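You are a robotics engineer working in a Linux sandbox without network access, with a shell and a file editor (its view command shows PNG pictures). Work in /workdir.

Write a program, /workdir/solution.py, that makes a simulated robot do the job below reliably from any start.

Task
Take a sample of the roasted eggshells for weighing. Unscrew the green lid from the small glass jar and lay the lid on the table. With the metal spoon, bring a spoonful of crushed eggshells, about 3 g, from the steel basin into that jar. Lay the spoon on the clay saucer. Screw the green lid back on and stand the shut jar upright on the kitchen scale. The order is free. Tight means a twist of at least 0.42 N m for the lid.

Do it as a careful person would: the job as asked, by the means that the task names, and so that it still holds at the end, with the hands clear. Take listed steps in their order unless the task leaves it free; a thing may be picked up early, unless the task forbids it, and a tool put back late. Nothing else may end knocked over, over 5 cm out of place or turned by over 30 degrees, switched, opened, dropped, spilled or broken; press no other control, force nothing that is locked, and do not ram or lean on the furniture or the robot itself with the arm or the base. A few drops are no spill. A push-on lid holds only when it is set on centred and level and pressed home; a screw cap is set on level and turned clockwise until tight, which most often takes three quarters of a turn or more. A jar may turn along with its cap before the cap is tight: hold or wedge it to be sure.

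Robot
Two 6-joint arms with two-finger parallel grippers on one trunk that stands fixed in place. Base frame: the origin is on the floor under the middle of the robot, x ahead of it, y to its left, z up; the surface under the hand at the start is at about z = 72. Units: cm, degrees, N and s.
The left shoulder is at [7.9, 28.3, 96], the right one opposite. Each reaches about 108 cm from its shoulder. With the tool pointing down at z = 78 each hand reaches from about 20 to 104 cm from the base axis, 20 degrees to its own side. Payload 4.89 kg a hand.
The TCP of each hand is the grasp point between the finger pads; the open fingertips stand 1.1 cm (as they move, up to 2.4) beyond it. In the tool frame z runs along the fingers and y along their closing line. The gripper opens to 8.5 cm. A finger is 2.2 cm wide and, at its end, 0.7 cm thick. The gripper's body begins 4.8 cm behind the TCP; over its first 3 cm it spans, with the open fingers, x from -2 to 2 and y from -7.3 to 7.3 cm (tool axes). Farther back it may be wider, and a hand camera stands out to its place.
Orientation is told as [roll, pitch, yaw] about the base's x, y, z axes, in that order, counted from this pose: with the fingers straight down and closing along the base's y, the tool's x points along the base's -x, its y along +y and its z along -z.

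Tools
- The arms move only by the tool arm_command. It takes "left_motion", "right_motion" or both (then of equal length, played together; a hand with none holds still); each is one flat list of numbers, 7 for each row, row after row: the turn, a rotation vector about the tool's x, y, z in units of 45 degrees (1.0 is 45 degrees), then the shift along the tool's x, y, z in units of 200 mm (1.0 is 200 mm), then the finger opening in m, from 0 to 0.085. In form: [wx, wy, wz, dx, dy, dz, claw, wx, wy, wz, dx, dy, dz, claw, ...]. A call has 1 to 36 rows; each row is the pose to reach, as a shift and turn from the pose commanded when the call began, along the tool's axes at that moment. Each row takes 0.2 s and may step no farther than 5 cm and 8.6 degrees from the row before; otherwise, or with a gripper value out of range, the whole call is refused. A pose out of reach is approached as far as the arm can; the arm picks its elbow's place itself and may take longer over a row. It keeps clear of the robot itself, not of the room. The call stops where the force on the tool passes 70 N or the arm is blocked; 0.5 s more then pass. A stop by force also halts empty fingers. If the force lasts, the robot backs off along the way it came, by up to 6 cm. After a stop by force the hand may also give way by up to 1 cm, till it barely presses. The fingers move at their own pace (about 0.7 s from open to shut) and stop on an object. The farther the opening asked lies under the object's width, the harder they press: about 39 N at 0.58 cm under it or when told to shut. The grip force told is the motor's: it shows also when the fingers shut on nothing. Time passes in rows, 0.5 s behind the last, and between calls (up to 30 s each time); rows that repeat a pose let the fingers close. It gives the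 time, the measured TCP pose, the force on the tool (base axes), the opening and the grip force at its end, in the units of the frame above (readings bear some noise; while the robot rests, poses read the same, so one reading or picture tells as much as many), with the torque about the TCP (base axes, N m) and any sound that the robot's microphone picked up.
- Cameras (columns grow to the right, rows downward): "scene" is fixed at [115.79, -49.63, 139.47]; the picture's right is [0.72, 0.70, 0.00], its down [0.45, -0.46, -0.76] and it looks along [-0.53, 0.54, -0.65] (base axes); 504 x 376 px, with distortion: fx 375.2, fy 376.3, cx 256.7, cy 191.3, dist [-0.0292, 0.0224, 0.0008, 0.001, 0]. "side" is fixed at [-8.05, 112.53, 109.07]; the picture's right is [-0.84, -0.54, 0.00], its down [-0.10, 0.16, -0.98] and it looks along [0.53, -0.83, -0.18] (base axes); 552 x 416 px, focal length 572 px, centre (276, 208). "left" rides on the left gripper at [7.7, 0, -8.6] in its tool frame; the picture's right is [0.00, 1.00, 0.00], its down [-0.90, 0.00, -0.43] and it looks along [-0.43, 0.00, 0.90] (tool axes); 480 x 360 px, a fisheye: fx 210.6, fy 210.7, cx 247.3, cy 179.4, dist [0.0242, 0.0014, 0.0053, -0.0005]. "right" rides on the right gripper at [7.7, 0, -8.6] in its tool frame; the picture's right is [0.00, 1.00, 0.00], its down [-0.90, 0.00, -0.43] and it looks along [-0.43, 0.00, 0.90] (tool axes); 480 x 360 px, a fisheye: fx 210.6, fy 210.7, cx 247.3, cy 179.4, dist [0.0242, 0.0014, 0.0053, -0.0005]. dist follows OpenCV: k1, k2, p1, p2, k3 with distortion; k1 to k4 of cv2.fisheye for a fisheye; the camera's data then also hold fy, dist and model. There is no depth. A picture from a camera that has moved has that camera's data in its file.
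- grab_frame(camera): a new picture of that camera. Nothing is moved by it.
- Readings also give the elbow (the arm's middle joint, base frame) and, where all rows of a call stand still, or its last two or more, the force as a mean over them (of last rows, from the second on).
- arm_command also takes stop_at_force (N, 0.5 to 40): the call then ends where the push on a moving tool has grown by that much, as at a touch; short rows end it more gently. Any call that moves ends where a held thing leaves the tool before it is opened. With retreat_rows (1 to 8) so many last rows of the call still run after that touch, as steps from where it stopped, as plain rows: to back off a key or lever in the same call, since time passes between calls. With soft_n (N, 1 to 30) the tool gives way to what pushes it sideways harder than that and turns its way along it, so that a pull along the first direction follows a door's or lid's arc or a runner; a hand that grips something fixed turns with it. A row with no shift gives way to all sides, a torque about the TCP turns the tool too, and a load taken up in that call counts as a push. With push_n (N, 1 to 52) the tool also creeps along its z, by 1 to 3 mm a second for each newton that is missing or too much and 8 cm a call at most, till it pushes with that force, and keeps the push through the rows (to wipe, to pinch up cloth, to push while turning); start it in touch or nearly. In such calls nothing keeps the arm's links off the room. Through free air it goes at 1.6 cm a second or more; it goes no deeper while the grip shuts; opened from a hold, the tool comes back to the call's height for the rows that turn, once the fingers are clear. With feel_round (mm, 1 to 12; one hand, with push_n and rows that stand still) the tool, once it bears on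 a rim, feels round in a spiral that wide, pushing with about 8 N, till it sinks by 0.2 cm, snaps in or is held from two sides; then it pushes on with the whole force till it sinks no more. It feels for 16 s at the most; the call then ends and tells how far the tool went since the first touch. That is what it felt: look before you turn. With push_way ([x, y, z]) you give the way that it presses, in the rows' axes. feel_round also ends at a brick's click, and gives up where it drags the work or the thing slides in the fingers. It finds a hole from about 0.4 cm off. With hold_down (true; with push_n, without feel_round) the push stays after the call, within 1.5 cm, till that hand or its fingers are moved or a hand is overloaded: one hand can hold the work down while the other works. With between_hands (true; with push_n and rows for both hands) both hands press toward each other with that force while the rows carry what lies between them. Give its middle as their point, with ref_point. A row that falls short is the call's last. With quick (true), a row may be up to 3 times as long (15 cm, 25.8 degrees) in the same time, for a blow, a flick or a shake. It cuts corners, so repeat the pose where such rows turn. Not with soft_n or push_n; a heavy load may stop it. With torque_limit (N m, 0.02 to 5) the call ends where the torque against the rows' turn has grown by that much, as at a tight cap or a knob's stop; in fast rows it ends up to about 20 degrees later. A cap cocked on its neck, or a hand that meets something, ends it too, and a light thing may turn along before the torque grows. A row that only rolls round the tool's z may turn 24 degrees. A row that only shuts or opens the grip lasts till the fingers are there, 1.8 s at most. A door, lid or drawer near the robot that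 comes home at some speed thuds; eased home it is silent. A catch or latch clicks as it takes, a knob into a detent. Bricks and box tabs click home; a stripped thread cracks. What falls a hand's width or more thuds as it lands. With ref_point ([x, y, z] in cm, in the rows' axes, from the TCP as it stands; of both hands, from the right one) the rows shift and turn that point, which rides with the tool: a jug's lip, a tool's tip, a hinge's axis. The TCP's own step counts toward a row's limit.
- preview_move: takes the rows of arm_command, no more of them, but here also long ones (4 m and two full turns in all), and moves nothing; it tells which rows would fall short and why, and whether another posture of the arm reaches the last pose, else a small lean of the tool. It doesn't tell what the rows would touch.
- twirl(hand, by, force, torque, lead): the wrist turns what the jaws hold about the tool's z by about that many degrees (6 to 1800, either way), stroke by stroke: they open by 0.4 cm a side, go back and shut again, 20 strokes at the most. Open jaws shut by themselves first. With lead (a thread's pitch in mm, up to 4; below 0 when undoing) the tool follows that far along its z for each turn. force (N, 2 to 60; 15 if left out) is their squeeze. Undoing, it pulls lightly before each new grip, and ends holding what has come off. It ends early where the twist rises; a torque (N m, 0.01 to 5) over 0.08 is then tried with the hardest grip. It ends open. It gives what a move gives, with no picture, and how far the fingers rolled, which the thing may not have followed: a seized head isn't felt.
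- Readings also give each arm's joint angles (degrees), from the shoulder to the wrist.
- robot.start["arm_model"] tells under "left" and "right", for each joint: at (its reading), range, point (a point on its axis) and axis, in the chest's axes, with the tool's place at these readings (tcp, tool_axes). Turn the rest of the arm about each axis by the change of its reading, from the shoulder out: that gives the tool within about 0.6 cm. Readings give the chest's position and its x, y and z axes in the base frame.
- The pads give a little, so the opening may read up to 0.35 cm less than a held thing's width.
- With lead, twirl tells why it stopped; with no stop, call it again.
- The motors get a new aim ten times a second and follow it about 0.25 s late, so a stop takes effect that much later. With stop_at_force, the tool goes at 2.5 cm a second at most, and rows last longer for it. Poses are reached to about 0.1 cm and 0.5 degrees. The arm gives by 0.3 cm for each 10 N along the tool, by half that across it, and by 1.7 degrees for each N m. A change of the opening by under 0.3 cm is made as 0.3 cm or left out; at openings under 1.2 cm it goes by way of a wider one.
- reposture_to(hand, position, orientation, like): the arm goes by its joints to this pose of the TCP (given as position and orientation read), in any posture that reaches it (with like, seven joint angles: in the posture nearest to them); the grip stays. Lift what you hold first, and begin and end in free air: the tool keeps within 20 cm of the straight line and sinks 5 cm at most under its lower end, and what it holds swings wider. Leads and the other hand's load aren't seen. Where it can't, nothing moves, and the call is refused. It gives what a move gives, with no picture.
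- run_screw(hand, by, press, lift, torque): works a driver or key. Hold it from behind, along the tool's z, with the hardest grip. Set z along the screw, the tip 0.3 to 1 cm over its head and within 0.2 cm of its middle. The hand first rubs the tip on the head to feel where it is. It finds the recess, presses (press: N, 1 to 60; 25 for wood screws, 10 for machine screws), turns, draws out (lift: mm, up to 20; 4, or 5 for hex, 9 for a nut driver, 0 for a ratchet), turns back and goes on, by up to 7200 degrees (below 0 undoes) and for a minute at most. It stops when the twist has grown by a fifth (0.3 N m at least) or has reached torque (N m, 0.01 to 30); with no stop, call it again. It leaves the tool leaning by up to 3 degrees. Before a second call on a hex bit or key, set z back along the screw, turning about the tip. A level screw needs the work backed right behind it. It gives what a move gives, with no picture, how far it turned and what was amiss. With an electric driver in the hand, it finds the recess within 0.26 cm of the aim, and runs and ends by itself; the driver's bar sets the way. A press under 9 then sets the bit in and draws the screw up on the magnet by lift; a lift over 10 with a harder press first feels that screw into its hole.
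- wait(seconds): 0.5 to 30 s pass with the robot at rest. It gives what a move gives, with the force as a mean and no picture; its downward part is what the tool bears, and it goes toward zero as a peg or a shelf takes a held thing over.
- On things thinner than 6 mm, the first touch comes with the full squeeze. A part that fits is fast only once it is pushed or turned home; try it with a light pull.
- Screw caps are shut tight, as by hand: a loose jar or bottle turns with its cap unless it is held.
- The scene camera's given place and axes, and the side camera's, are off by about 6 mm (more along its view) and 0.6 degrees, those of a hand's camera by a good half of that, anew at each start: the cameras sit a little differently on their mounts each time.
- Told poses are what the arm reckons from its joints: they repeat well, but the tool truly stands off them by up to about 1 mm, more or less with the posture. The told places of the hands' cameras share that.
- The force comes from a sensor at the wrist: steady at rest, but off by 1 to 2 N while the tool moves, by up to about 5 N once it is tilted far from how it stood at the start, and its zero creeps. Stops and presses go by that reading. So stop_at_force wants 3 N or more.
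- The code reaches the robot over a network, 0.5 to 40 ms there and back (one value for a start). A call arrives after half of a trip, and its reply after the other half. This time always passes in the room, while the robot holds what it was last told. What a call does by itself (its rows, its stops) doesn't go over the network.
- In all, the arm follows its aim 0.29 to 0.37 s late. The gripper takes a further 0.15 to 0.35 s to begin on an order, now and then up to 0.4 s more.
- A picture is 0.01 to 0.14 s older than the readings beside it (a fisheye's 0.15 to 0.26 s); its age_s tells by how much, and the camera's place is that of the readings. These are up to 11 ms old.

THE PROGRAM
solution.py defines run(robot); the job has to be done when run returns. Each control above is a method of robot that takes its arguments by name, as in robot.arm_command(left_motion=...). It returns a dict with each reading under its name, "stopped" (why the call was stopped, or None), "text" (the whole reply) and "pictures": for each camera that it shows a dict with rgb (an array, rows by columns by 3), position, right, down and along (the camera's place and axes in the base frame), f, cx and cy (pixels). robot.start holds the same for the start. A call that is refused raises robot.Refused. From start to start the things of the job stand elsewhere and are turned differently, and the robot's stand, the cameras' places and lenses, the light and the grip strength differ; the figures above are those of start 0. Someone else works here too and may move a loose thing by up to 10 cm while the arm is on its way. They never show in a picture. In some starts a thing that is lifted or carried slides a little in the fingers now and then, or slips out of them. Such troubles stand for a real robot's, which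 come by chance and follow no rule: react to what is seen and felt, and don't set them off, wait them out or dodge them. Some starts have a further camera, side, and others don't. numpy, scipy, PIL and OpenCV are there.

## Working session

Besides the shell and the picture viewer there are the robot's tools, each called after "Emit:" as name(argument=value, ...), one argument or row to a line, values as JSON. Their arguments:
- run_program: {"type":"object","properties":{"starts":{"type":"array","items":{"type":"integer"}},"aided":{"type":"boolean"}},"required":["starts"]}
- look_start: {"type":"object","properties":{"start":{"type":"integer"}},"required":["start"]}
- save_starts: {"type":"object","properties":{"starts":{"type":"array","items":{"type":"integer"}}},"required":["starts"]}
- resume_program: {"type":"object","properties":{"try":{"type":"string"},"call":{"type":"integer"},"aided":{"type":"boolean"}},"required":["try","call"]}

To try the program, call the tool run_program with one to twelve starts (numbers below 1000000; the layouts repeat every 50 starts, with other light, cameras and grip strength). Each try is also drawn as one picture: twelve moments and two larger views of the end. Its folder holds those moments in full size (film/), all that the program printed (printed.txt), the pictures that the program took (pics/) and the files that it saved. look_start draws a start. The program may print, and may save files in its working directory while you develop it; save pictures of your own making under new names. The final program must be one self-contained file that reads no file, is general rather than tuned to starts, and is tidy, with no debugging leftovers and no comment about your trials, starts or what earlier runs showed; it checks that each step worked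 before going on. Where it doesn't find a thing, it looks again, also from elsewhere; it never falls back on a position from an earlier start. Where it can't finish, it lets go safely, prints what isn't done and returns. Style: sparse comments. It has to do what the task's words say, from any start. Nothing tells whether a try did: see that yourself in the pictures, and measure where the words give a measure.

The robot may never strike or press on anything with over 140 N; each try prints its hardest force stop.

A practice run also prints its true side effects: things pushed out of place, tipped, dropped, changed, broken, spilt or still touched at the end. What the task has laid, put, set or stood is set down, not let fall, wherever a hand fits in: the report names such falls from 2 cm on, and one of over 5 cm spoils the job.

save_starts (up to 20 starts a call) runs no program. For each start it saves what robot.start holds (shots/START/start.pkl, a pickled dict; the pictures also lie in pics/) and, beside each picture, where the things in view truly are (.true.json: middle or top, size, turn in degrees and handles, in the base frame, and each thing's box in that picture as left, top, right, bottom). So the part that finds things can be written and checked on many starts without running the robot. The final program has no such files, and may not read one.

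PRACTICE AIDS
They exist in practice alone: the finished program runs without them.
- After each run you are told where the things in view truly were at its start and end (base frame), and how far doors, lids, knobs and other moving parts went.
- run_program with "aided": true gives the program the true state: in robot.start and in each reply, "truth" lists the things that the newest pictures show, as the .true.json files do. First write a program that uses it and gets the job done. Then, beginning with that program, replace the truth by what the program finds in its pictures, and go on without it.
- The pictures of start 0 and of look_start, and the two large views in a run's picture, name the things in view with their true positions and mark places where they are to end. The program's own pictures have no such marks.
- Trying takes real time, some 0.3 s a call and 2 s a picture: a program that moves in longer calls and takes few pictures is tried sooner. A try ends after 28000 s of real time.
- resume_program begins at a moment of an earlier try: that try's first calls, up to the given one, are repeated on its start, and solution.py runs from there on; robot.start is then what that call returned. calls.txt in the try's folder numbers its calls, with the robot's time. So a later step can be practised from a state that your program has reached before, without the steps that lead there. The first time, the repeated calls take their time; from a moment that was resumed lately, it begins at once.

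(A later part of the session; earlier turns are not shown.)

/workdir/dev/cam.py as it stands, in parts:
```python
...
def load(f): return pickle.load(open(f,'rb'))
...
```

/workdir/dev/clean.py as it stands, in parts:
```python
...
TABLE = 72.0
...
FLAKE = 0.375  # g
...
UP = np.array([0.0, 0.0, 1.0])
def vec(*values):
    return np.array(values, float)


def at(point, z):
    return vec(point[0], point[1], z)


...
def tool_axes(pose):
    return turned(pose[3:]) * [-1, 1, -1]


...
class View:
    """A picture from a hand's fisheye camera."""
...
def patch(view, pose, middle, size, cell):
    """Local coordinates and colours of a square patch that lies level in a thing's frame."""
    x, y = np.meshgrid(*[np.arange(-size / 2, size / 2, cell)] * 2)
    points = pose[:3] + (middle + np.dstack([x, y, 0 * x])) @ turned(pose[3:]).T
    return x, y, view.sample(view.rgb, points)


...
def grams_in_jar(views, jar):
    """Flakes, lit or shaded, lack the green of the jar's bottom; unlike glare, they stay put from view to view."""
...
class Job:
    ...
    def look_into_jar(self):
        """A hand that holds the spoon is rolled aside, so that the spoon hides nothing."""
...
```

```bash
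cd /workdir/dev; ./sm 015 45; cat mont.py; for d in ../runs/015_*; do ls $d/p*_end.pkl | tail -1; done > f.txt; python mont.py m.png 0.8 4 $(cat f.txt)
```

```text
== 015_start12: s8.7(1.10) s7.0(1.09) JAR=9.0@168 [300 Done.] 
== 015_start14: [108 take the lid off: the left arm stopped: it fe] s8.5(1.10) JAR=8.0@160 [287 Done.] 
== 015_start17: [57 make room beside the basin: the left arm stop] [73 steady the jar: the left arm stopped: stopped] [137 take the lid off: the left arm stopped: it fe] [183 spoon the sample into the jar: the left arm s] s8.7(1.10) s5.3(1.09) JAR=7.0@233 [366 Done.] 
== 015_start18: s2.5(1.10) s5.5(1.30) JAR=9.0@186 [214 screw the lid on: the left arm stopped: stopp] [238 screw the lid on: the left arm stopped: stopp] [260 screw the lid on: the left arm stopped: stopp] [280 screw the lid on: the left arm stopped: stopp] [300 screw the lid on: the left arm stopped: stopp] [308 Not done: screw the lid on; stand the jar on ] 
== 015_start20: [135 spoon the sample into the jar: the left arm s] [158 spoon the sample into the jar: the left arm s] s7.9(1.10) JAR=8.0@194 [318 Done.] 
== 015_start25: s4.8(1.10) JAR=4.0@142 s1.4(1.22) s5.7(1.34) s0.0(1.31) s1.3(1.47) JAR=6.0@188 s1.7(1.59) JAR=6.0@206 s0.0(1.63) s3.1(1.73) [228 spoon the sample into the jar: the spoon has ] JAR=6.0@242 s2.3(1.72) JAR=10.0@276 [403 Done.] 
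== 015_start28: [160 spoon the sample into the jar: the left arm s] s7.5(1.10) JAR=9.0@196 [322 Done.] 
== 015_start3: [95 take the lid off: the left arm stopped: it fe] s8.2(1.10) JAR=9.0@146 [272 Done.] 
== 015_start34: s9.1(1.10) s3.9(1.07) JAR=6.0@183 s3.6(1.22) s4.6(1.20) s1.5(1.14) JAR=7.0@221 [347 Done.] 
== 015_start5: [103 take the lid off: the left arm stopped: it fe] s5.3(1.10) JAR=6.0@179 s0.0(1.20) s1.6(1.30) JAR=8.0@205 [337 Done.] 
== 015_start8: [53 make room beside the basin: the left arm stop] [162 spoon the sample into the jar: the left arm s] [188 spoon the sample into the jar: the left arm s] [227 spoon the sample into the jar: the left arm s] [233 spoon the sample into the jar: the left arm s] [239 spoon the sample into the jar: the left arm s] [245 Not done: spoon the sample into the jar; scre] [246 tail the left arm stopped: it fell short] 
== 015_start9: [106 take the lid off: the left arm stopped: it fe] [128 take the lid off: the left arm stopped: it fe] s5.3(1.10) JAR=7.0@180 [307 Done.] 
import sys,pickle,cv2,numpy as np
# mont.py out scale cols files...
out,sc,cols=sys.argv[1],float(sys.argv[2]),int(sys.argv[3])
ims=[]
import os
for f in sys.argv[4:]:
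    if not os.path.exists(f.split('@')[0]):
        if ims: ims.append(ims[0]*0)
        continue
    crop=None
    if '@' in f: f,c=f.split('@'); crop=[int(x) for x in c.split(',')]
    im=pickle.load(open(f,'rb'))['rgb'][:,:,::-1].copy() if f.endswith('.pkl') else cv2.imread(f)
    if crop: im=im[crop[1]:crop[3],crop[0]:crop[2]]
    if not ims: W,H=int(im.shape[1]*sc),int(im.shape[0]*sc)
    im=cv2.resize(im,(W,H),interpolation=cv2.INTER_CUBIC if sc>=1 else cv2.INTER_AREA)
    cv2.putText(im,f.split('/')[-1][:-4],(5,15),0,0.5,(0,255,255),1)
    ims.append(im)
while len(ims)%cols: ims.append(ims[0]*0)
cv2.imwrite(out,np.vstack([np.hstack(ims[i:i+cols]) for i in range(0,len(ims),cols)]))ls: cannot access '../runs/015_start8/p*_end.pkl': No such file or directory
```

View /workdir/dev/m.png

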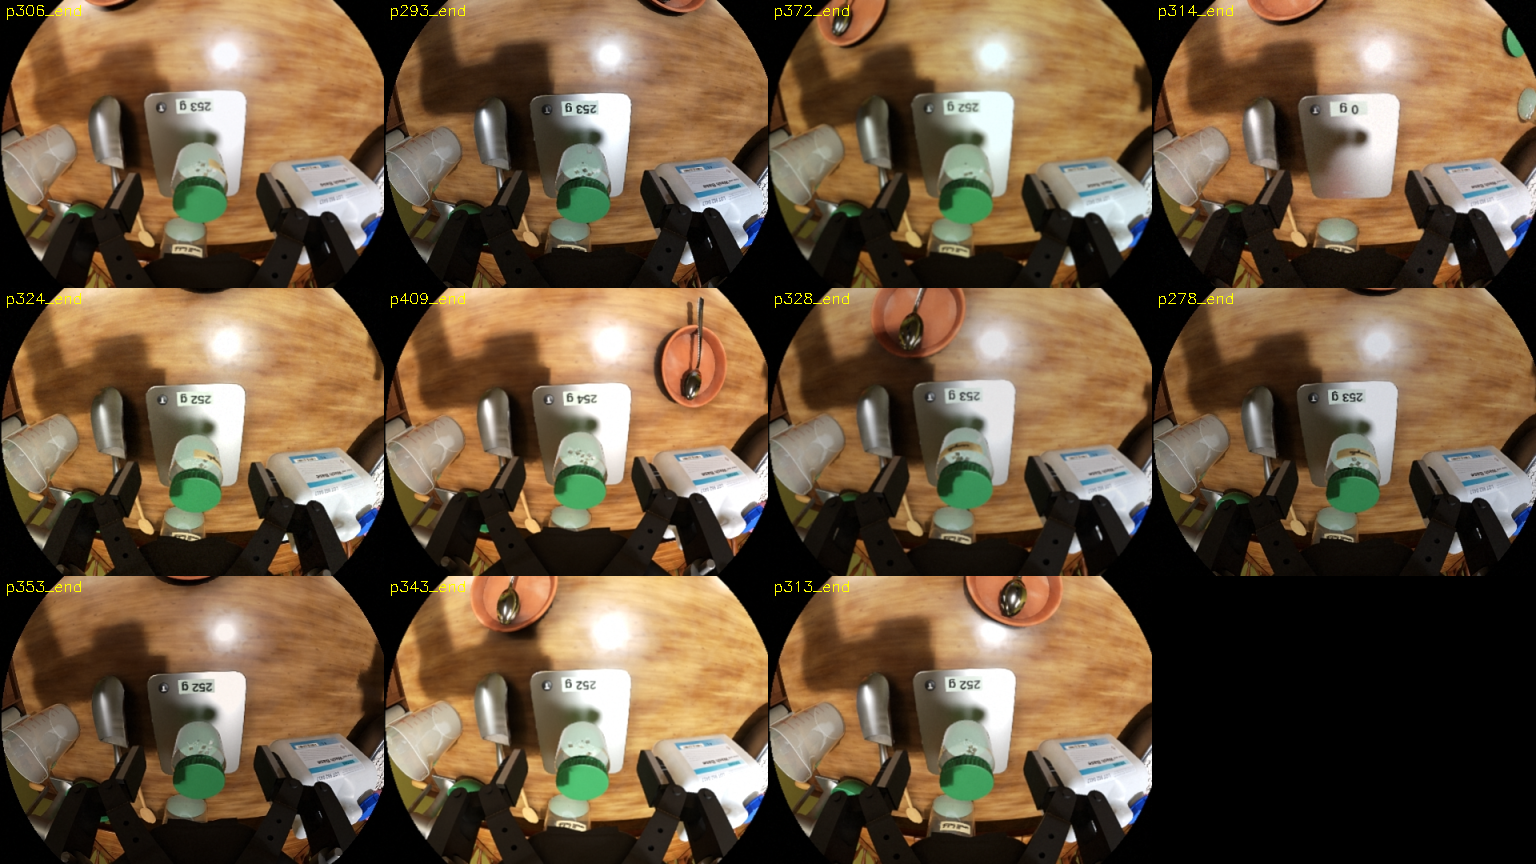

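```bash
cd /workdir/dev; cat > vj.py <<'EOF'
import sys,pickle,glob; sys.path.insert(0,'/workdir/dev')
from clean import *
ims=[]
for d in sorted(glob.glob(f'../runs/{sys.argv[1]}_start*')):
    fs=sorted(glob.glob(d+'/p*look_into_jar.pkl'))
    pairs=list(zip(fs[::2],fs[1::2]))
    for pair in pairs[-1:] if len(sys.argv)<3 else pairs:
        ps=[pickle.load(open(f,'rb')) for f in pair]
        vs=[View(p,0 if p['shift'] is None else tool_axes(p['pose']['left'])@p['shift']) for p in ps]
        g=grams_in_jar(vs,ps[0]['jar'])
        for v in vs:
            x,y,c=patch(v,vec(*at(ps[0]['jar'],TABLE),0,0,0),1.0*UP,10,0.04)
            im=np.uint8(np.moveaxis(c,0,-1))[:,:,::-1].copy()
            cv2.putText(im,d[17:]+' '+pair[0].split('/')[-1][:4]+' n=%s'%(g and g/FLAKE),(5,15),0,0.5,(0,255,255),1); ims.append(im)
while len(ims)%6: ims.append(ims[0]*0)
cv2.imwrite('m.png',np.vstack([np.hstack(ims[i:i+6]) for i in range(0,len(ims),6)]))
EOF
python vj.py 015
```

```text
(no output)
```

View /workdir/dev/m.png

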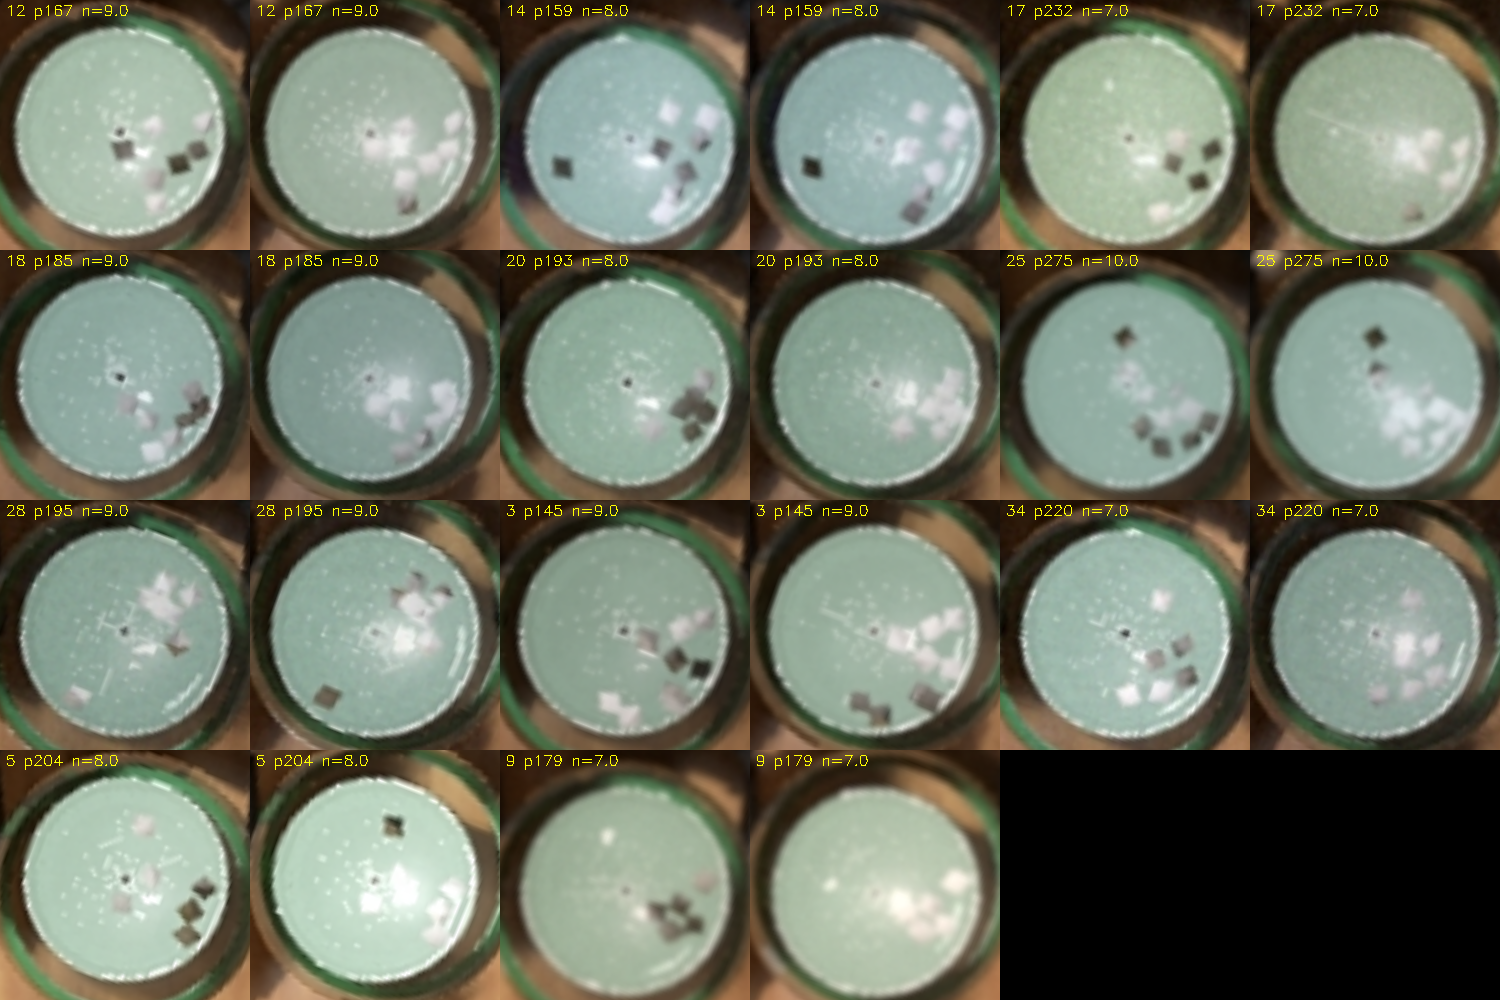

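```bash
cd /workdir/dev; ./lg 015_start18 195 222 | cut -c1-230; echo; ./lg 015_start9 88 132 | cut -c1-260
```

```text
195 free_hands t 259.2 l [50.46 32.99 88.09] [0.0 29.3 -105.0] F [-1.1 0.2 -0.2] Tz -0.09 w 8.51 0.2
196 shut_jar t 261.4 l [58.66 12.03 86.12] [-0.1 -0.1 -134.7] F [0.0 0.4 0.1] Tz 0.02 w 8.51 0.0
197 grip_top t 262.9 l [58.63 12.09 83.69] [-0.1 -0.1 -134.7] F [-0.3 -0.1 0.0] Tz 0.02 w 8.51 0.0
199 grip_top t 265.9 l [58.61 12.1 83.73] [-0.3 -0.1 -134.9] F [-2.5 2.8 1.7] Tz 0.06 w 6.4 36.6
201 yield_to_neck t 267.7 l [58.54 12.18 83.72] [-0.2 -0.1 -134.9] F [-0.7 0.3 0.3] Tz 0.02 w 6.4 36.1
203 yield_to_neck t 269.9 l [58.55 12.18 83.72] [-0.2 -0.1 -134.9] F [-0.1 0.3 0.6] Tz 0.01 w 8.51 0.0
204 grip_top t 271.7 l [58.52 12.19 83.71] [0.0 0.0 -44.9] F [0.1 0.5 0.6] Tz 0.01 w 8.51 0.0
205 grip_top t 272.5 l [58.52 12.19 83.71] [0.0 0.0 -45.2] F [0.1 0.8 0.3] Tz 0.0 w 8.51 0.1
207 grip_top t 275.5 l [58.53 12.2 83.72] [0.0 0.0 -45.2] F [0.8 0.0 0.4] Tz 0.0 w 6.4 36.8
209 yield_to_neck t 277.9 l [58.53 12.2 83.71] [0.0 0.0 -45.2] F [0.1 0.5 0.3] Tz 0.01 w 8.51 0.0
210 hover_over_lid t 281.7 l [45.69 2.95 78.01] [0.0 0.1 35.4] F [-0.2 0.6 0.0] Tz 0.01 w 8.51 0.0
 FIND lid [45.67 2.98 73.5 ] yaw 0.0 score 0.62 z 73.40 TRUE [45.6 2.9 72.7] yaw 166.0 tilt 0 ERR [0.07 0.08]
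213 set_lid_on t 284.6 l [45.65 2.74 76.64] [-0.2 -0.5 80.2] F [-1.5 -6.7 2.3] Tz -0.46 w 8.51 0.1
214 set_lid_on t 285.6 l [45.67 2.83 76.62] [-0.2 -0.4 80.1] F [-0.5 -1.7 -0.2] Tz -0.16 w 8.51 0.0 !! [TOUCH]
Trying to screw the lid on: the left arm stopped: TOUCH
216 free_hands t 288.0 l [45.65 2.98 88.18] [-0.1 0.0 80.6] F [0.0 0.6 -0.6] Tz 0.0 w 8.51 0.0
217 free_hands t 288.8 l [45.65 2.98 88.21] [-0.1 0.0 80.6] F [-0.1 0.5 -0.5] Tz -0.01 w 8.51 0.0
218 shut_jar t 295.6 l [58.58 12.16 86.21] [-0.2 -0.1 -135.1] F [-0.3 0.3 0.1] Tz 0.01 w 8.51 0.0
219 grip_top t 297.1 l [58.54 12.21 83.74] [-0.1 -0.1 -135.1] F [0.0 0.3 0.3] Tz 0.01 w 8.51 0.0
221 grip_top t 300.1 l [58.49 12.25 83.78] [-0.3 -0.2 -135.1] F [-1.4 1.9 -0.3] Tz -0.12 w 6.4 36.9

88 open_jar t 94.3 l [62.26 12.0 86.1] [0.0 0.0 -134.9] F [-0.9 0.0 -0.4] Tz 0.02 w 8.47 0.1
89 grip_top t 96.1 l [62.28 12.0 83.22] [0.0 0.0 -134.9] F [0.2 -0.4 -1.0] Tz 0.02 w 8.47 0.1
91 grip_top t 98.9 l [62.31 11.98 83.29] [0.1 0.0 -134.9] F [2.8 -1.8 0.8] Tz 0.02 w 7.17 34.7
92 open_jar t 101.9 l [62.47 12.12 83.41] [0.6 -0.1 -45.0] F [5.2 2.1 0.8] Tz -0.09 w 7.17 34.5
93 lift_lid t 103.1 l [62.42 12.17 83.5] [0.7 0.0 -44.8] F [6.6 2.4 -5.2] Tz -0.01 w 7.17 35.2
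95 lift_lid t 105.0 l [62.45 12.16 83.41] [0.4 0.1 -44.8] F [4.8 3.1 0.4] Tz -0.04 w 7.17 34.7
96 open_jar t 107.1 l [62.54 12.2 83.39] [0.4 0.1 -44.9] F [-0.1 -0.3 -0.7] Tz 0.01 w 8.53 0.1
97 grip_top t 108.9 l [62.29 11.99 83.29] [0.2 -0.4 -135.3] F [-0.2 -0.4 -0.5] Tz 0.0 w 8.53 0.1
98 grip_top t 109.7 l [62.01 11.76 83.17] [0.2 -0.4 -135.1] F [0.1 0.2 -1.1] Tz 0.0 w 8.53 0.1
100 grip_top t 112.7 l [61.99 11.83 83.23] [0.0 -0.4 -135.0] F [-1.8 0.6 0.0] Tz 0.01 w 7.04 34.6
101 open_jar t 115.7 l [62.45 11.92 83.35] [0.5 -0.8 -45.0] F [15.2 1.7 -0.6] Tz -0.16 w 7.04 34.7
102 lift_lid t 117.0 l [62.44 11.92 83.54] [0.7 -0.8 -44.8] F [14.3 2.3 -8.3] Tz -0.1 w 7.04 34.7
104 lift_lid t 118.8 l [62.47 11.9 83.38] [0.6 -0.7 -44.8] F [13.6 1.7 -4.2] Tz 0.0 w 7.04 35.0
105 open_jar t 121.4 l [62.8 11.94 83.38] [0.6 -0.8 -44.7] F [-0.6 -0.5 -0.4] Tz 0.01 w 8.53 0.1
106 grip_top t 123.2 l [62.02 11.78 83.3] [-0.7 -1.0 -135.6] F [0.0 -0.1 -0.5] Tz 0.0 w 8.53 0.1
Trying to take the lid off: the left arm stopped: it fell short.
108 free_hands t 125.2 l [61.97 11.81 88.09] [-0.2 -0.9 -135.4] F [-0.3 -0.3 -0.6] Tz 0.0 w 8.53 0.0
109 free_hands t 126.0 l [61.97 11.81 88.08] [-0.2 -0.9 -135.4] F [-0.6 -0.2 -0.5] Tz -0.01 w 8.53 0.2
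110 open_jar t 126.8 l [62.2 11.99 86.1] [0.0 -0.2 -134.9] F [-0.5 -0.3 -0.4] Tz 0.02 w 8.53 0.1
111 grip_top t 128.6 l [62.25 11.97 83.24] [-0.2 0.0 -134.9] F [0.0 -0.2 -0.6] Tz 0.02 w 8.53 0.1
113 grip_top t 131.4 l [62.22 12.02 83.29] [-0.2 0.1 -134.9] F [-3.6 1.7 2.2] Tz 0.04 w 7.17 34.4
114 open_jar t 134.5 l [62.51 12.05 83.41] [0.4 -0.5 -44.8] F [7.2 2.0 0.7] Tz -0.1 w 7.17 33.9
115 lift_lid t 135.7 l [62.49 12.07 83.54] [0.4 -0.4 -44.6] F [6.7 1.8 -6.7] Tz -0.1 w 7.17 34.3
117 lift_lid t 137.5 l [62.47 12.07 83.41] [0.3 -0.4 -44.6] F [7.8 1.3 0.4] Tz -0.05 w 7.17 34.4
118 open_jar t 139.6 l [62.62 12.13 83.4] [0.2 -0.3 -44.6] F [-0.6 -0.3 -0.7] Tz 0.0 w 8.53 0.0
119 grip_top t 141.4 l [62.3 11.93 83.36] [-0.5 -0.1 -135.4] F [0.1 0.1 -0.4] Tz 0.0 w 8.53 0.1
120 grip_top t 142.2 l [61.96 11.76 83.22] [-0.5 0.0 -135.2] F [0.1 -0.2 -0.8] Tz 0.01 w 8.53 0.1
122 grip_top t 145.0 l [61.91 11.88 83.27] [-0.4 -0.3 -135.2] F [-0.3 0.3 -0.6] Tz -0.01 w 7.07 35.0
123 open_jar t 148.0 l [62.35 11.94 83.42] [0.5 -0.3 -45.2] F [14.8 0.5 -0.8] Tz -0.09 w 7.07 34.7
124 lift_lid t 149.2 l [62.3 11.93 83.64] [0.0 -0.1 -45.0] F [12.1 1.9 -4.2] Tz -0.09 w 7.04 34.8
126 lift_lid t 151.1 l [62.36 11.93 83.62] [0.4 -0.3 -45.0] F [13.0 1.8 3.8] Tz -0.06 w 7.07 35.0
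127 open_jar t 153.6 l [62.68 11.99 83.64] [0.5 -0.4 -44.7] F [-0.2 -0.2 -0.8] Tz 0.0 w 8.53 0.0
128 grip_top t 155.4 l [61.86 11.78 83.31] [-0.7 -0.5 -135.7] F [-0.6 -0.2 -0.6] Tz 0.01 w 8.53 0.2
Trying to take the lid off: the left arm stopped: it fell short.
130 free_hands t 157.5 l [61.94 11.79 88.14] [-0.1 -0.8 -135.4] F [-0.3 0.1 -0.6] Tz -0.02 w 8.53 0.1
131 free_hands t 158.3 l [61.94 11.78 88.13] [-0.1 -0.9 -135.4] F [-0.6 0.0 -0.6] Tz -0.01 w 8.53 0.1
132 open_jar t 159.1 l [62.29 11.99 86.03] [-0.1 -0.2 -134.8] F [0.0 0.0 -0.5] Tz 0.01 w 8.53 0.1
```

```bash
cd /workdir/dev; ./lg 015_start8 42 62 | cut -c1-250; echo ...; ./lg 015_start8 152 235 | cut -c1-250
```

```text
42 take_spoon t 41.5 l [41.0 20.55 78.54] [0.2 0.0 -98.5] F [0.1 -0.1 0.7] Tz 0.01 w 8.51 0.0
 FIND spoon [41.01 20.78 72. ] yaw 81.7 score 0.62 z 72.00 TRUE [40.93 20.52 72.9 ] yaw 83.0 tilt 0 ERR [0.07 0.26]
45 take_spoon t 45.9 l [41.02 20.77 77.02] [0.1 0.0 -98.2] F [-0.1 -0.5 0.7] Tz -0.01 w 0.0 25.2
46 take_spoon t 47.9 l [41.06 20.75 75.53] [0.1 0.0 -98.2] F [0.1 -0.2 1.2] Tz 0.03 w 0.0 32.8 !! [TOUCH]
47 take_spoon t 49.0 l [40.97 20.78 76.02] [0.1 0.0 -98.2] F [-0.3 0.6 0.7] Tz 0.02 w 0.0 24.9
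48 take_spoon t 50.5 l [40.97 20.78 76.03] [0.1 0.0 -98.2] F [-0.1 0.2 0.4] Tz 0.01 w 2.41 0.0
49 take_spoon t 52.6 l [41.01 20.78 74.4] [0.1 0.0 -98.2] F [0.6 0.4 1.7] Tz -0.01 w 2.41 0.2 !! [TOUCH]
50 take_spoon t 53.5 l [40.98 20.76 74.52] [0.1 0.0 -98.2] F [0.8 0.0 0.5] Tz 0.0 w 2.41 0.2
51 take_spoon t 54.8 l [40.98 20.76 74.52] [0.1 0.0 -98.2] F [0.5 0.3 0.6] Tz 0.01 w 1.0 43.1
52 take_spoon t 56.1 l [40.97 20.78 78.49] [0.1 -0.1 -98.2] F [-0.7 -0.4 -0.1] Tz -0.01 w 1.0 42.5
53 lay_spoon t 58.5 l [43.28 34.22 88.05] [-0.1 -0.1 -102.2] F [-0.1 0.1 0.6] Tz 0.02 w 0.0 34.6 !! ['heard: thud' 'stopped in row 9 (left hand): the held thing left the tool; the commanded pose is now the measured one']
Trying to make room beside the basin: the left arm stopped: stopped in row 9 (left hand): the held thing left the tool; the commanded pose is now the measured one.
55 free_hands t 60.9 l [43.29 34.21 88.05] [-0.1 0.1 -102.2] F [-0.3 -0.1 -0.2] Tz 0.02 w 1.48 0.0
56 free_hands t 61.8 l [43.3 34.21 88.05] [-0.1 0.1 -102.2] F [-0.2 0.1 0.2] Tz 0.02 w 1.48 0.0
57 free_hands t 63.7 l [43.29 34.21 88.05] [-0.1 0.1 -102.2] F [-0.6 0.1 0.4] Tz 0.02 w 8.47 0.0
59 free_hands t 65.6 r [47.97 -67.99 101.97] [0.0 -0.2 0.1] F [-0.3 -0.3 -0.5] Tz 0.0 w 8.51 0.1
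60 hover_over_lid t 69.5 l [31.22 6.34 87.59] [0.2 -0.3 0.1] F [0.0 0.2 0.6] Tz 0.02 w 8.47 0.0
 FIND lid [31.15 6.36 83.1 ] yaw 0.0 score 0.54 z 83.01 TRUE [31.1 6.3 82.4] yaw -130.0 tilt 0 ERR [0.05 0.06]
...
 FIND spoon [41.99 27.08 72. ] yaw 63.4 score 0.58 z 72.00 TRUE [41.78 26.9 72.9 ] yaw 64.0 tilt 4 ERR [0.2 0.17]
154 take_spoon t 204.8 l [41.99 27.08 76.92] [-0.1 29.9 -116.8] F [-0.3 0.7 0.2] Tz 0.0 w 0.0 25.6
155 take_spoon t 206.8 l [42.02 27.07 75.63] [0.0 29.9 -116.8] F [-0.3 0.0 1.2] Tz 0.03 w 0.0 26.0 !! [TOUCH]
156 take_spoon t 208.0 l [42.0 27.06 76.1] [0.0 29.9 -116.8] F [0.5 -0.1 -0.1] Tz 0.06 w 0.0 25.0
157 take_spoon t 209.5 l [42.0 27.06 76.1] [0.0 29.9 -116.8] F [0.8 -0.1 -0.3] Tz 0.08 w 2.41 0.0
158 take_spoon t 211.6 l [42.0 27.05 74.62] [0.0 30.0 -116.8] F [0.5 0.2 1.3] Tz 0.04 w 2.41 0.7 !! [TOUCH]
159 take_spoon t 212.5 l [42.03 27.05 74.73] [0.0 29.9 -116.8] F [1.0 0.1 0.7] Tz 0.09 w 2.41 0.1
160 take_spoon t 214.0 l [42.03 27.05 74.74] [0.0 29.9 -116.8] F [0.9 0.3 0.5] Tz 0.1 w 0.93 42.6
161 take_spoon t 215.3 l [41.99 27.06 78.73] [-0.1 29.9 -116.8] F [0.8 0.3 -0.8] Tz 0.07 w 0.93 42.5
162 fill_jar t 216.6 l [41.99 27.08 88.09] [0.0 29.9 -116.8] F [0.1 0.4 0.4] Tz 0.01 w 0.0 34.4 !! ['stopped in row 4 (left hand): the held thing left the tool; the commanded pose is now the measured one']
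Trying to spoon the sample into the jar: the left arm stopped: stopped in row 4 (left hand): the held thing left the tool; the commanded pose is now the measured one.
164 free_hands t 218.9 l [42.0 27.07 88.08] [0.0 29.9 -116.8] F [0.0 0.1 0.4] Tz 0.02 w 1.48 0.0
165 free_hands t 219.8 l [42.0 27.07 88.08] [0.0 29.9 -116.8] F [-0.1 0.5 0.4] Tz 0.01 w 1.48 0.1
166 free_hands t 221.8 l [42.0 27.07 88.08] [0.0 29.9 -116.8] F [0.1 0.4 0.3] Tz 0.02 w 8.47 0.0
168 take_spoon t 222.7 l [42.0 27.07 88.08] [0.0 29.9 -116.8] F [0.3 0.7 0.5] Tz 0.02 w 8.47 0.0
 FIND spoon [41.18 24.73 72. ] yaw 63.6 score 0.44 z 72.00 TRUE [41.18 24.9 73.5 ] yaw 64.0 tilt 6 ERR [-0.01 -0.18]
172 take_spoon t 225.7 l [41.15 24.73 88.07] [0.0 30.0 -116.3] F [0.1 0.3 0.3] Tz 0.03 w 8.47 0.0
 FIND spoon [41.25 25. 72. ] yaw 62.6 score 0.47 z 72.00 TRUE [41.18 24.9 73.5 ] yaw 64.0 tilt 6 ERR [0.06 0.1 ]
176 take_spoon t 228.7 l [41.17 25.02 78.49] [0.1 30.1 -117.4] F [0.3 0.5 1.0] Tz 0.03 w 8.47 0.0
 FIND spoon [41.23 25. 72. ] yaw 63.0 score 0.56 z 72.00 TRUE [41.18 24.9 73.5 ] yaw 64.0 tilt 6 ERR [0.05 0.1 ]
179 take_spoon t 232.9 l [41.31 25.0 77.0] [0.2 30.1 -116.9] F [0.0 -0.2 0.7] Tz 0.04 w 0.0 31.2
180 take_spoon t 234.3 l [41.27 24.98 76.51] [0.1 30.1 -116.9] F [-0.2 0.4 1.1] Tz 0.0 w 0.0 31.4 !! [TOUCH]
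181 take_spoon t 235.3 l [41.26 24.98 76.51] [0.2 30.1 -116.9] F [-0.5 0.7 1.3] Tz -0.03 w 0.0 32.8 !! [TOUCH]
182 take_spoon t 236.4 l [41.24 24.99 76.99] [0.2 30.1 -116.9] F [0.6 0.5 -0.2] Tz 0.03 w 0.0 31.1
183 take_spoon t 237.9 l [41.24 24.99 76.99] [0.2 30.1 -116.9] F [0.2 0.4 0.3] Tz 0.01 w 2.41 0.0
184 take_spoon t 240.6 l [41.29 24.99 74.61] [0.1 30.1 -117.0] F [0.1 0.5 1.6] Tz 0.01 w 2.41 0.1 !! [TOUCH]
185 take_spoon t 241.5 l [41.25 24.98 74.71] [0.2 30.1 -116.9] F [-0.2 0.5 0.8] Tz 0.0 w 2.41 0.0
186 take_spoon t 243.1 l [41.25 24.98 74.71] [0.2 30.1 -116.9] F [0.1 0.7 1.0] Tz 0.02 w 0.96 43.0
187 take_spoon t 244.3 l [41.24 24.97 78.79] [0.2 30.1 -116.9] F [0.8 0.8 -0.3] Tz 0.06 w 0.96 42.6
188 fill_jar t 246.6 l [48.04 25.89 92.12] [-0.2 30.1 -130.9] F [-0.2 0.5 0.5] Tz -0.01 w 0.0 34.8 !! ['stopped in row 7 (left hand): the held thing left the tool; the commanded pose is now the measured one']
Trying to spoon the sample into the jar: the left arm stopped: stopped in row 7 (left hand): the held thing left the tool; the commanded pose is now the measured one.
190 free_hands t 248.9 l [48.03 25.89 92.12] [-0.1 30.1 -130.9] F [-0.1 0.8 0.9] Tz -0.01 w 1.48 0.0
191 free_hands t 251.0 l [48.03 25.89 92.12] [-0.1 30.1 -130.9] F [-0.2 0.8 0.8] Tz -0.03 w 8.51 0.0
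193 take_spoon t 252.5 l [41.2 25.0 88.11] [0.1 30.1 -117.2] F [0.2 -0.3 0.9] Tz 0.03 w 8.51 0.0
 FIND spoon None TRUE [27.2 12.7 72.8] yaw 30.0 tilt 14
197 search t 258.5 l [42.01 17.99 96.03] [0.1 14.9 -0.2] F [0.5 0.6 0.5] Tz 0.03 w 8.51 0.0
 FIND spoon [26.7 12.21 72. ] yaw 32.7 score 0.28 z 72.00 TRUE [27.2 12.7 72.8] yaw 30.0 tilt 14 ERR [-0.5 -0.49]
201 search t 262.7 l [51.99 32.03 97.97] [-0.3 19.8 -0.1] F [-0.2 -0.6 0.7] Tz -0.01 w 8.51 0.1
 FIND spoon [27.56 13.26 72. ] yaw 29.5 score 0.29 z 72.00 TRUE [27.2 12.7 72.8] yaw 30.0 tilt 14 ERR [0.36 0.56]
205 search t 267.3 l [53.98 7.97 97.97] [0.0 19.9 0.0] F [0.4 -0.2 0.5] Tz 0.01 w 8.51 0.1
 FIND spoon [27.71 12.96 72. ] yaw 32.7 score 0.25 z 72.00 TRUE [27.2 12.7 72.8] yaw 30.0 tilt 14 ERR [0.5 0.26]
209 search t 272.8 l [47.97 48.03 98.04] [-0.1 19.9 0.0] F [0.3 -0.2 0.8] Tz 0.02 w 8.51 0.1
 FIND spoon None TRUE [27.2 12.7 72.8] yaw 30.0 tilt 14
213 search t 277.4 l [66.01 27.97 101.99] [0.1 5.3 -0.2] F [-0.1 0.4 0.3] Tz 0.0 w 8.51 0.1
 FIND spoon [46.69 20.6 72. ] yaw 251.2 score 0.25 z 72.00 TRUE [27.2 12.7 72.8] yaw 30.0 tilt 14 ERR [19.49 7.9 ]
217 search t 281.6 l [65.93 7.97 102.0] [-0.1 14.7 -0.2] F [0.0 0.3 0.3] Tz 0.01 w 8.51 0.0
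 FIND spoon None TRUE [27.2 12.7 72.8] yaw 30.0 tilt 14
221 search t 286.1 l [51.95 -14.02 100.02] [-0.2 19.9 -0.2] F [0.1 0.6 0.7] Tz 0.05 w 8.51 0.1
 FIND spoon None TRUE [27.2 12.7 72.8] yaw 30.0 tilt 14
224 spoon_stance PREVIEW left hand would fall short: row 2 3 4 5 6 (row 2: the arm would meet the other arm; short by 9.3 cm and 36.0 degrees; another posture of
225 spoon_stance PREVIEW left hand would fall short: row 2 3 4 5 6 (row 2: the arm would meet the other arm; short by 9.3 cm and 36.0 degrees; another posture of
226 spoon_stance PREVIEW left hand would fall short: row 2 3 4 5 (row 2: the arm would meet the other arm; short by 12.3 cm and 11.0 degrees; another posture of t
227 slide_spoon t 289.4 l [51.74 -13.77 99.93] [-0.2 19.9 -0.7] F [0.0 0.3 0.7] Tz 0.04 w 8.51 0.1 !! ['left hand out of reach approached as far as the arm can: row 2 (row 2: the arm would meet the other arm; short by 3.4 cm and 5.0 degrees)']
Trying to spoon the sample into the jar: the left arm stopped: it fell short.
229 free_hands t 291.3 l [51.75 -13.77 99.92] [-0.2 19.9 -0.7] F [0.1 0.1 0.7] Tz 0.03 w 8.51 0.0
230 spoon_stance PREVIEW left hand would fall short: row 2 3 4 5 6 (row 2: the arm would meet the other arm; short by 9.4 cm and 37.0 degrees; another posture of
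231 spoon_stance PREVIEW left hand would fall short: row 2 3 4 5 6 (row 2: the arm would meet the other arm; short by 9.4 cm and 37.0 degrees; another posture of
232 spoon_stance PREVIEW left hand would fall short: row 2 3 4 5 (row 2: the arm would meet the other arm; short by 12.6 cm and 12.0 degrees; another posture of t
233 slide_spoon t 292.4 l [51.75 -13.77 99.92] [-0.2 19.9 -0.7] F [0.5 0.4 0.3] Tz 0.05 w 8.51 0.1 !! ['left hand out of reach approached as far as the arm can: row 2 (row 2: the arm would meet the other arm; short by 3.7 cm and 6.0 degrees)']
Trying to spoon the sample into the jar: the left arm stopped: it fell short.
235 free_hands t 294.4 l [51.75 -13.77 99.92] [-0.2 19.9 -0.7] F [-0.2 0.1 0.5] Tz 0.03 w 8.51 0.1
```

```bash
cd /workdir/dev; for r in 015_start17 015_start20 015_start28; do echo == $r; ./lg $r | grep -B5 -A0 'held thing left' | grep -v FIND | cut -c1-170; done; echo; grep -c 'held thing left' ../runs/01[1-4]*/printed.txt
```

```text
== 015_start17
52 take_spoon t 51.5 l [45.53 36.54 76.04] [0.0 -0.2 -31.5] F [0.1 0.3 0.1] Tz 0.0 w 2.4 0.0
53 take_spoon t 53.6 l [45.58 36.55 74.41] [0.0 -0.2 -31.5] F [0.5 0.6 0.9] Tz 0.01 w 2.4 0.1 !! [TOUCH]
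54 take_spoon t 54.4 l [45.56 36.53 74.51] [0.0 -0.2 -31.5] F [0.3 0.3 0.1] Tz -0.01 w 2.4 0.2
55 take_spoon t 55.9 l [45.57 36.53 74.52] [0.0 -0.3 -31.4] F [0.1 0.4 0.2] Tz 0.02 w 1.05 35.4
56 take_spoon t 57.2 l [45.52 36.52 78.51] [0.0 -0.3 -31.5] F [-0.4 0.2 -0.8] Tz -0.02 w 1.05 36.3
57 lay_spoon t 59.3 l [46.84 38.41 88.11] [0.0 -0.2 -52.1] F [-0.9 0.1 0.4] Tz 0.0 w 0.0 29.3 !! ['heard: thud' 'stopped in row 7 (left hand): the held thing left the too
Trying to make room beside the basin: the left arm stopped: stopped in row 7 (left hand): the held thing left the tool; the commanded pose is now the measured one.
--
67 hover_over_lid t 70.9 l [59.43 -2.59 87.63] [-0.1 0.0 0.0] F [-0.4 0.6 0.0] Tz 0.0 w 8.53 0.1
70 carry_jar t 73.0 l [59.42 -2.58 86.09] [-0.1 0.0 0.0] F [-0.3 0.2 -0.1] Tz 0.01 w 8.53 0.1
71 carry_jar t 74.8 l [59.43 -2.55 83.18] [-0.1 0.0 0.0] F [-0.4 0.0 0.0] Tz 0.0 w 8.53 0.1
72 carry_jar t 76.7 l [59.43 -2.56 83.2] [0.0 0.0 0.0] F [-0.4 -0.2 -0.2] Tz 0.01 w 7.12 35.8
73 carry_jar t 78.3 l [59.29 2.76 86.94] [0.0 -0.1 -0.1] F [-0.8 -0.6 0.3] Tz 0.0 w 0.0 18.4 !! ['stopped in row 5 (left hand): the held thing left the tool; the commande
Trying to steady the jar: the left arm stopped: stopped in row 5 (left hand): the held thing left the tool; the commanded pose is now the measured one.
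--
178 take_spoon t 223.4 l [46.62 36.29 76.02] [-0.2 -0.2 -47.2] F [-0.5 0.5 -0.3] Tz -0.01 w 2.4 0.1
179 take_spoon t 225.6 l [46.68 36.29 74.43] [-0.1 -0.1 -47.3] F [-0.1 -0.1 0.8] Tz 0.0 w 2.4 0.1 !! [TOUCH]
180 take_spoon t 226.5 l [46.68 36.3 74.52] [-0.2 -0.2 -47.2] F [-0.3 0.4 0.0] Tz 0.0 w 2.4 0.0
181 take_spoon t 227.8 l [46.68 36.3 74.52] [-0.2 -0.1 -47.2] F [-0.3 0.3 0.1] Tz 0.0 w 1.05 35.7
182 take_spoon t 229.0 l [46.65 36.28 78.57] [-0.2 -0.2 -47.2] F [-1.0 0.7 -0.6] Tz -0.01 w 1.05 35.6
183 lay_spoon t 232.5 l [50.24 43.32 81.47] [0.2 0.0 -104.8] F [0.1 -0.5 0.2] Tz 0.0 w 0.0 29.0 !! ['heard: thud' 'stopped in row 15 (left hand): the held thing left the 
Trying to spoon the sample into the jar: the left arm stopped: stopped in row 15 (left hand): the held thing left the tool; the commanded pose is now the measured one.
== 015_start20
130 take_spoon t 164.3 l [48.48 61.0 76.0] [0.1 30.1 102.5] F [0.1 0.7 0.3] Tz 0.06 w 2.39 0.0
131 take_spoon t 166.3 l [48.5 60.96 74.62] [0.1 30.1 102.4] F [0.2 0.0 1.5] Tz 0.07 w 2.39 0.1 !! [TOUCH]
132 take_spoon t 167.1 l [48.49 61.0 74.72] [0.1 30.1 102.5] F [0.6 0.1 0.5] Tz 0.05 w 2.39 0.0
133 take_spoon t 168.6 l [48.49 61.0 74.72] [0.1 30.1 102.4] F [0.5 0.0 0.8] Tz 0.04 w 1.01 33.6
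134 take_spoon t 169.9 l [48.49 60.97 78.75] [0.1 30.0 102.4] F [0.6 0.7 -0.1] Tz 0.01 w 1.01 33.8
135 fill_jar t 173.1 l [53.66 52.04 91.31] [0.1 30.0 35.2] F [1.5 0.0 0.3] Tz -0.06 w 0.0 27.3 !! ['heard: thud' 'stopped in row 14 (left hand): the held thing left the t
Trying to spoon the sample into the jar: the left arm stopped: stopped in row 14 (left hand): the held thing left the tool; the commanded pose is now the measured one.
--
153 take_spoon t 193.7 l [52.94 54.05 76.05] [-0.2 29.9 42.4] F [1.4 -0.1 0.6] Tz -0.07 w 0.0 27.2
154 take_spoon t 194.9 l [52.94 54.06 76.06] [-0.2 29.9 42.4] F [1.2 -0.1 0.5] Tz -0.06 w 2.39 0.0
155 take_spoon t 197.1 l [52.94 54.07 74.62] [-0.1 30.0 42.4] F [1.7 0.3 1.2] Tz -0.05 w 2.39 0.1 !! [TOUCH]
156 take_spoon t 197.9 l [52.92 54.06 74.7] [-0.2 29.9 42.4] F [1.7 0.5 1.1] Tz -0.04 w 2.39 0.2
157 take_spoon t 199.4 l [52.92 54.06 74.7] [-0.2 29.9 42.4] F [1.7 0.6 1.1] Tz -0.04 w 0.97 33.7
158 take_spoon t 200.6 l [52.95 54.08 78.78] [-0.2 29.9 42.4] F [1.0 0.2 0.1] Tz -0.04 w 0.0 27.5 !! ['stopped in row 3 (left hand): the held thing left the tool; the com
Trying to spoon the sample into the jar: the left arm stopped: stopped in row 3 (left hand): the held thing left the tool; the commanded pose is now the measured one.
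== 015_start28
155 take_spoon t 214.0 l [45.05 37.6 76.09] [-0.2 29.7 -106.2] F [-0.3 0.8 1.0] Tz -0.02 w 0.0 29.5
156 take_spoon t 215.3 l [45.05 37.6 76.09] [-0.2 29.7 -106.2] F [-0.1 0.7 0.6] Tz -0.01 w 2.42 0.0
157 take_spoon t 217.4 l [45.07 37.6 74.64] [-0.1 29.7 -106.2] F [-0.2 0.3 2.2] Tz 0.02 w 2.42 0.0 !! [TOUCH]
158 take_spoon t 218.3 l [45.06 37.67 74.77] [-0.2 29.7 -106.2] F [0.3 0.3 1.1] Tz 0.04 w 2.42 0.0
159 take_spoon t 219.6 l [45.05 37.67 74.78] [-0.2 29.7 -106.2] F [-0.1 0.5 1.0] Tz 0.03 w 0.91 35.8
160 take_spoon t 221.2 l [45.06 37.63 78.8] [-0.2 29.7 -106.2] F [-0.2 0.2 0.6] Tz -0.01 w 0.0 29.4 !! ['stopped in row 3 (left hand): the held thing left the tool; the c
Trying to spoon the sample into the jar: the left arm stopped: stopped in row 3 (left hand): the held thing left the tool; the commanded pose is now the measured one.

../runs/011_start11/printed.txt:0
../runs/011_start2/printed.txt:4
../runs/011_start25/printed.txt:2
../runs/011_start3/printed.txt:0
../runs/011_start31/printed.txt:0
../runs/011_start34/printed.txt:0
../runs/012_start34/printed.txt:0
../runs/013_start3/printed.txt:0
../runs/014_start13/printed.txt:0
../runs/014_start15/printed.txt:0
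../runs/014_start17/printed.txt:2
../runs/014_start21/printed.txt:4
../runs/014_start24/printed.txt:0
../runs/014_start25/printed.txt:0
../runs/014_start28/printed.txt:0
../runs/014_start3/printed.txt:0
../runs/014_start31/printed.txt:0
../runs/014_start34/printed.txt:0
../runs/014_start5/printed.txt:0
../runs/014_start8/printed.txt:0
```

```bash
cd /workdir/dev; for r in ../runs/01[145]_*; do echo "$(basename $r): $(./lg $(basename $r) | grep -E 'take_spoon|lay_spoon|fill_jar|put_spoon' | awk '{for(i=1;i<=NF;i++) if($i=="w" && $(i+1)>0.5 && $(i+1)<1.3 && $2=="take_spoon") printf "%s:z%s p%s w%s f%s | ", $1,$8,$10,$(i+1),$(i+2)}' | cut -c1-330)"; done; diff <(sed -n '/def take_spoon(/,/return True/p' src_v1/d_job.py) <(sed -n '/def take_spoon(/,/return True/p' src/d_job.py)
```

```text
011_start11: 136:z74.77] p30.0 w0.96 f29.7 | 137:z78.78] p29.9 w0.96 f29.7 | 251:z74.7] p30.6 w0.75 f30.1 | 252:z78.75] p30.5 w0.75 f30.2 | 
011_start2: 51:z74.52] p-0.1 w1.0 f38.3 | 52:z78.57] p-0.1 w1.0 f37.8 | 146:z74.82] p29.9 w0.92 f37.7 | 147:z78.76] p29.9 w0.92 f37.5 | 204:z74.74] p29.9 w0.92 f37.8 | 205:z78.75] p29.9 w0.92 f37.6 | 353:z74.74] p29.9 w0.76 f37.5 | 354:z78.75] p29.8 w0.76 f37.4 | 
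011_start25: 140:z74.72] p29.9 w0.96 f30.8 | 141:z78.79] p29.8 w0.96 f30.7 | 
011_start3: 124:z74.71] p30.0 w0.92 f40.1 | 125:z78.78] p30.0 w0.92 f39.4 | 
011_start31: 129:z74.49] p-0.1 w1.06 f29.7 | 130:z78.53] p-0.2 w1.06 f30.2 | 151:z74.82] p30.1 w0.92 f30.0 | 152:z78.77] p30.0 w0.92 f29.8 | 
011_start34: 
014_start13: 56:z74.49] p0.1 w0.88 f42.3 | 57:z78.51] p0.1 w0.88 f41.6 | 151:z74.75] p30.0 w0.91 f41.7 | 152:z78.7] p29.9 w0.91 f41.5 | 
014_start15: 63:z74.47] p-0.1 w1.05 f40.8 | 64:z78.57] p-0.2 w1.05 f40.8 | 158:z74.73] p29.8 w0.92 f40.5 | 159:z78.77] p29.8 w0.92 f41.0 | 395:z74.71] p29.9 w0.76 f40.8 | 396:z78.8] p29.9 w0.76 f40.6 | 
014_start17: 55:z74.51] p-0.1 w1.0 f35.4 | 56:z78.56] p-0.2 w1.0 f35.6 | 168:z74.73] p29.9 w0.93 f35.9 | 169:z78.74] p29.8 w0.93 f35.6 | 
014_start21: 51:z74.48] p0.2 w1.04 f33.9 | 52:z78.51] p0.2 w1.04 f34.0 | 179:z74.69] p30.3 w0.97 f32.7 | 180:z78.67] p30.3 w0.97 f33.9 | 
014_start24: 138:z74.71] p30.0 w0.95 f37.1 | 139:z78.74] p29.9 w0.95 f36.9 | 
014_start25: 126:z74.73] p29.9 w0.96 f30.9 | 127:z78.78] p30.1 w0.96 f31.4 | 
014_start28: 55:z74.5] p0.2 w1.01 f35.8 | 56:z78.54] p0.2 w1.01 f35.6 | 150:z74.78] p30.0 w0.91 f36.3 | 151:z78.75] p29.9 w0.91 f36.0 | 
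014_start3: 134:z74.69] p29.9 w0.95 f39.5 | 135:z78.72] p29.8 w0.95 f39.3 | 
014_start31: 58:z74.53] p0.0 w0.99 f30.1 | 59:z78.57] p0.1 w0.99 f29.4 | 153:z74.83] p30.0 w0.92 f29.9 | 154:z78.77] p29.9 w0.92 f30.3 | 
014_start34: 
014_start5: 158:z74.69] p30.1 w0.96 f44.3 | 159:z78.7] p30.0 w0.96 f43.8 | 
014_start8: 51:z74.5] p0.0 w1.0 f42.9 | 52:z78.52] p0.0 w1.0 f42.7 | 146:z74.72] p29.9 w0.93 f42.4 | 147:z78.72] p29.9 w0.93 f42.8 | 
015_start12: 141:z74.69] p30.2 w0.94 f33.5 | 142:z78.71] p30.1 w0.94 f33.0 | 274:z74.68] p30.0 w0.76 f32.3 | 275:z78.71] p30.0 w0.76 f32.0 | 
015_start14: 142:z74.79] p30.0 w0.96 f39.3 | 143:z78.8] p29.9 w0.96 f38.9 | 268:z74.84] p30.0 w0.75 f38.0 | 269:z78.76] p29.9 w0.75 f38.6 | 
015_start17: 55:z74.52] p-0.3 w1.05 f35.4 | 56:z78.51] p-0.3 w1.05 f36.3 | 181:z74.52] p-0.1 w1.05 f35.7 | 182:z78.57] p-0.2 w1.05 f35.6 | 206:z74.74] p29.8 w0.93 f36.0 | 207:z78.78] p29.8 w0.93 f35.3 | 342:z74.72] p29.8 w0.75 f36.0 | 343:z78.8] p29.8 w0.75 f35.7 | 
015_start18: 138:z74.45] p-0.2 w1.06 f36.6 | 139:z78.48] p-0.2 w1.06 f36.8 | 159:z74.79] p29.8 w0.96 f37.0 | 160:z78.76] p29.8 w0.96 f37.4 | 
015_start20: 133:z74.72] p30.1 w1.01 f33.6 | 134:z78.75] p30.0 w1.01 f33.8 | 157:z74.7] p29.9 w0.97 f33.7 | 177:z74.78] p30.0 w0.97 f34.0 | 178:z78.8] p29.9 w0.97 f34.3 | 300:z74.72] p29.8 w0.76 f33.5 | 301:z78.76] p29.8 w0.76 f33.4 | 
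015_start25: 125:z74.74] p30.1 w0.96 f30.8 | 126:z78.73] p30.0 w0.96 f31.1 | 259:z74.72] p29.9 w0.96 f30.5 | 260:z78.74] p29.9 w0.96 f31.3 | 385:z74.7] p30.2 w0.76 f30.7 | 386:z78.75] p30.2 w0.76 f31.0 | 
015_start28: 63:z74.5] p0.0 w1.01 f35.7 | 64:z78.52] p-0.1 w1.01 f35.8 | 159:z74.78] p29.7 w0.91 f35.8 | 179:z74.74] p30.0 w0.91 f35.9 | 180:z78.75] p29.9 w0.91 f35.7 | 304:z74.78] p30.0 w0.77 f35.0 | 305:z78.75] p30.0 w0.77 f35.7 | 
015_start3: 129:z74.69] p29.7 w0.95 f39.5 | 130:z78.74] p29.6 w0.95 f39.3 | 254:z74.69] p29.9 w0.76 f39.9 | 255:z78.74] p29.8 w0.76 f39.8 | 
015_start34: 62:z74.49] p-0.1 w1.04 f35.6 | 63:z78.53] p-0.2 w1.04 f35.6 | 156:z74.71] p29.8 w0.92 f35.6 | 157:z78.77] p29.7 w0.92 f35.7 | 329:z74.74] p29.7 w0.76 f35.7 | 330:z78.76] p29.7 w0.76 f35.6 | 
015_start5: 161:z74.69] p30.3 w0.96 f44.0 | 162:z78.73] p30.3 w0.96 f44.1 | 319:z74.71] p29.9 w0.81 f43.6 | 320:z78.67] p29.9 w0.81 f43.9 | 
015_start8: 51:z74.52] p0.0 w1.0 f43.1 | 52:z78.49] p-0.1 w1.0 f42.5 | 160:z74.74] p29.9 w0.93 f42.6 | 161:z78.73] p29.9 w0.93 f42.5 | 186:z74.71] p30.1 w0.96 f43.0 | 187:z78.79] p30.1 w0.96 f42.6 | 
015_start9: 162:z74.73] p30.1 w0.95 f35.0 | 163:z78.75] p30.0 w0.95 f34.9 | 289:z74.74] p29.9 w0.75 f34.7 | 290:z78.76] p29.9 w0.75 f35.2 | 
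```

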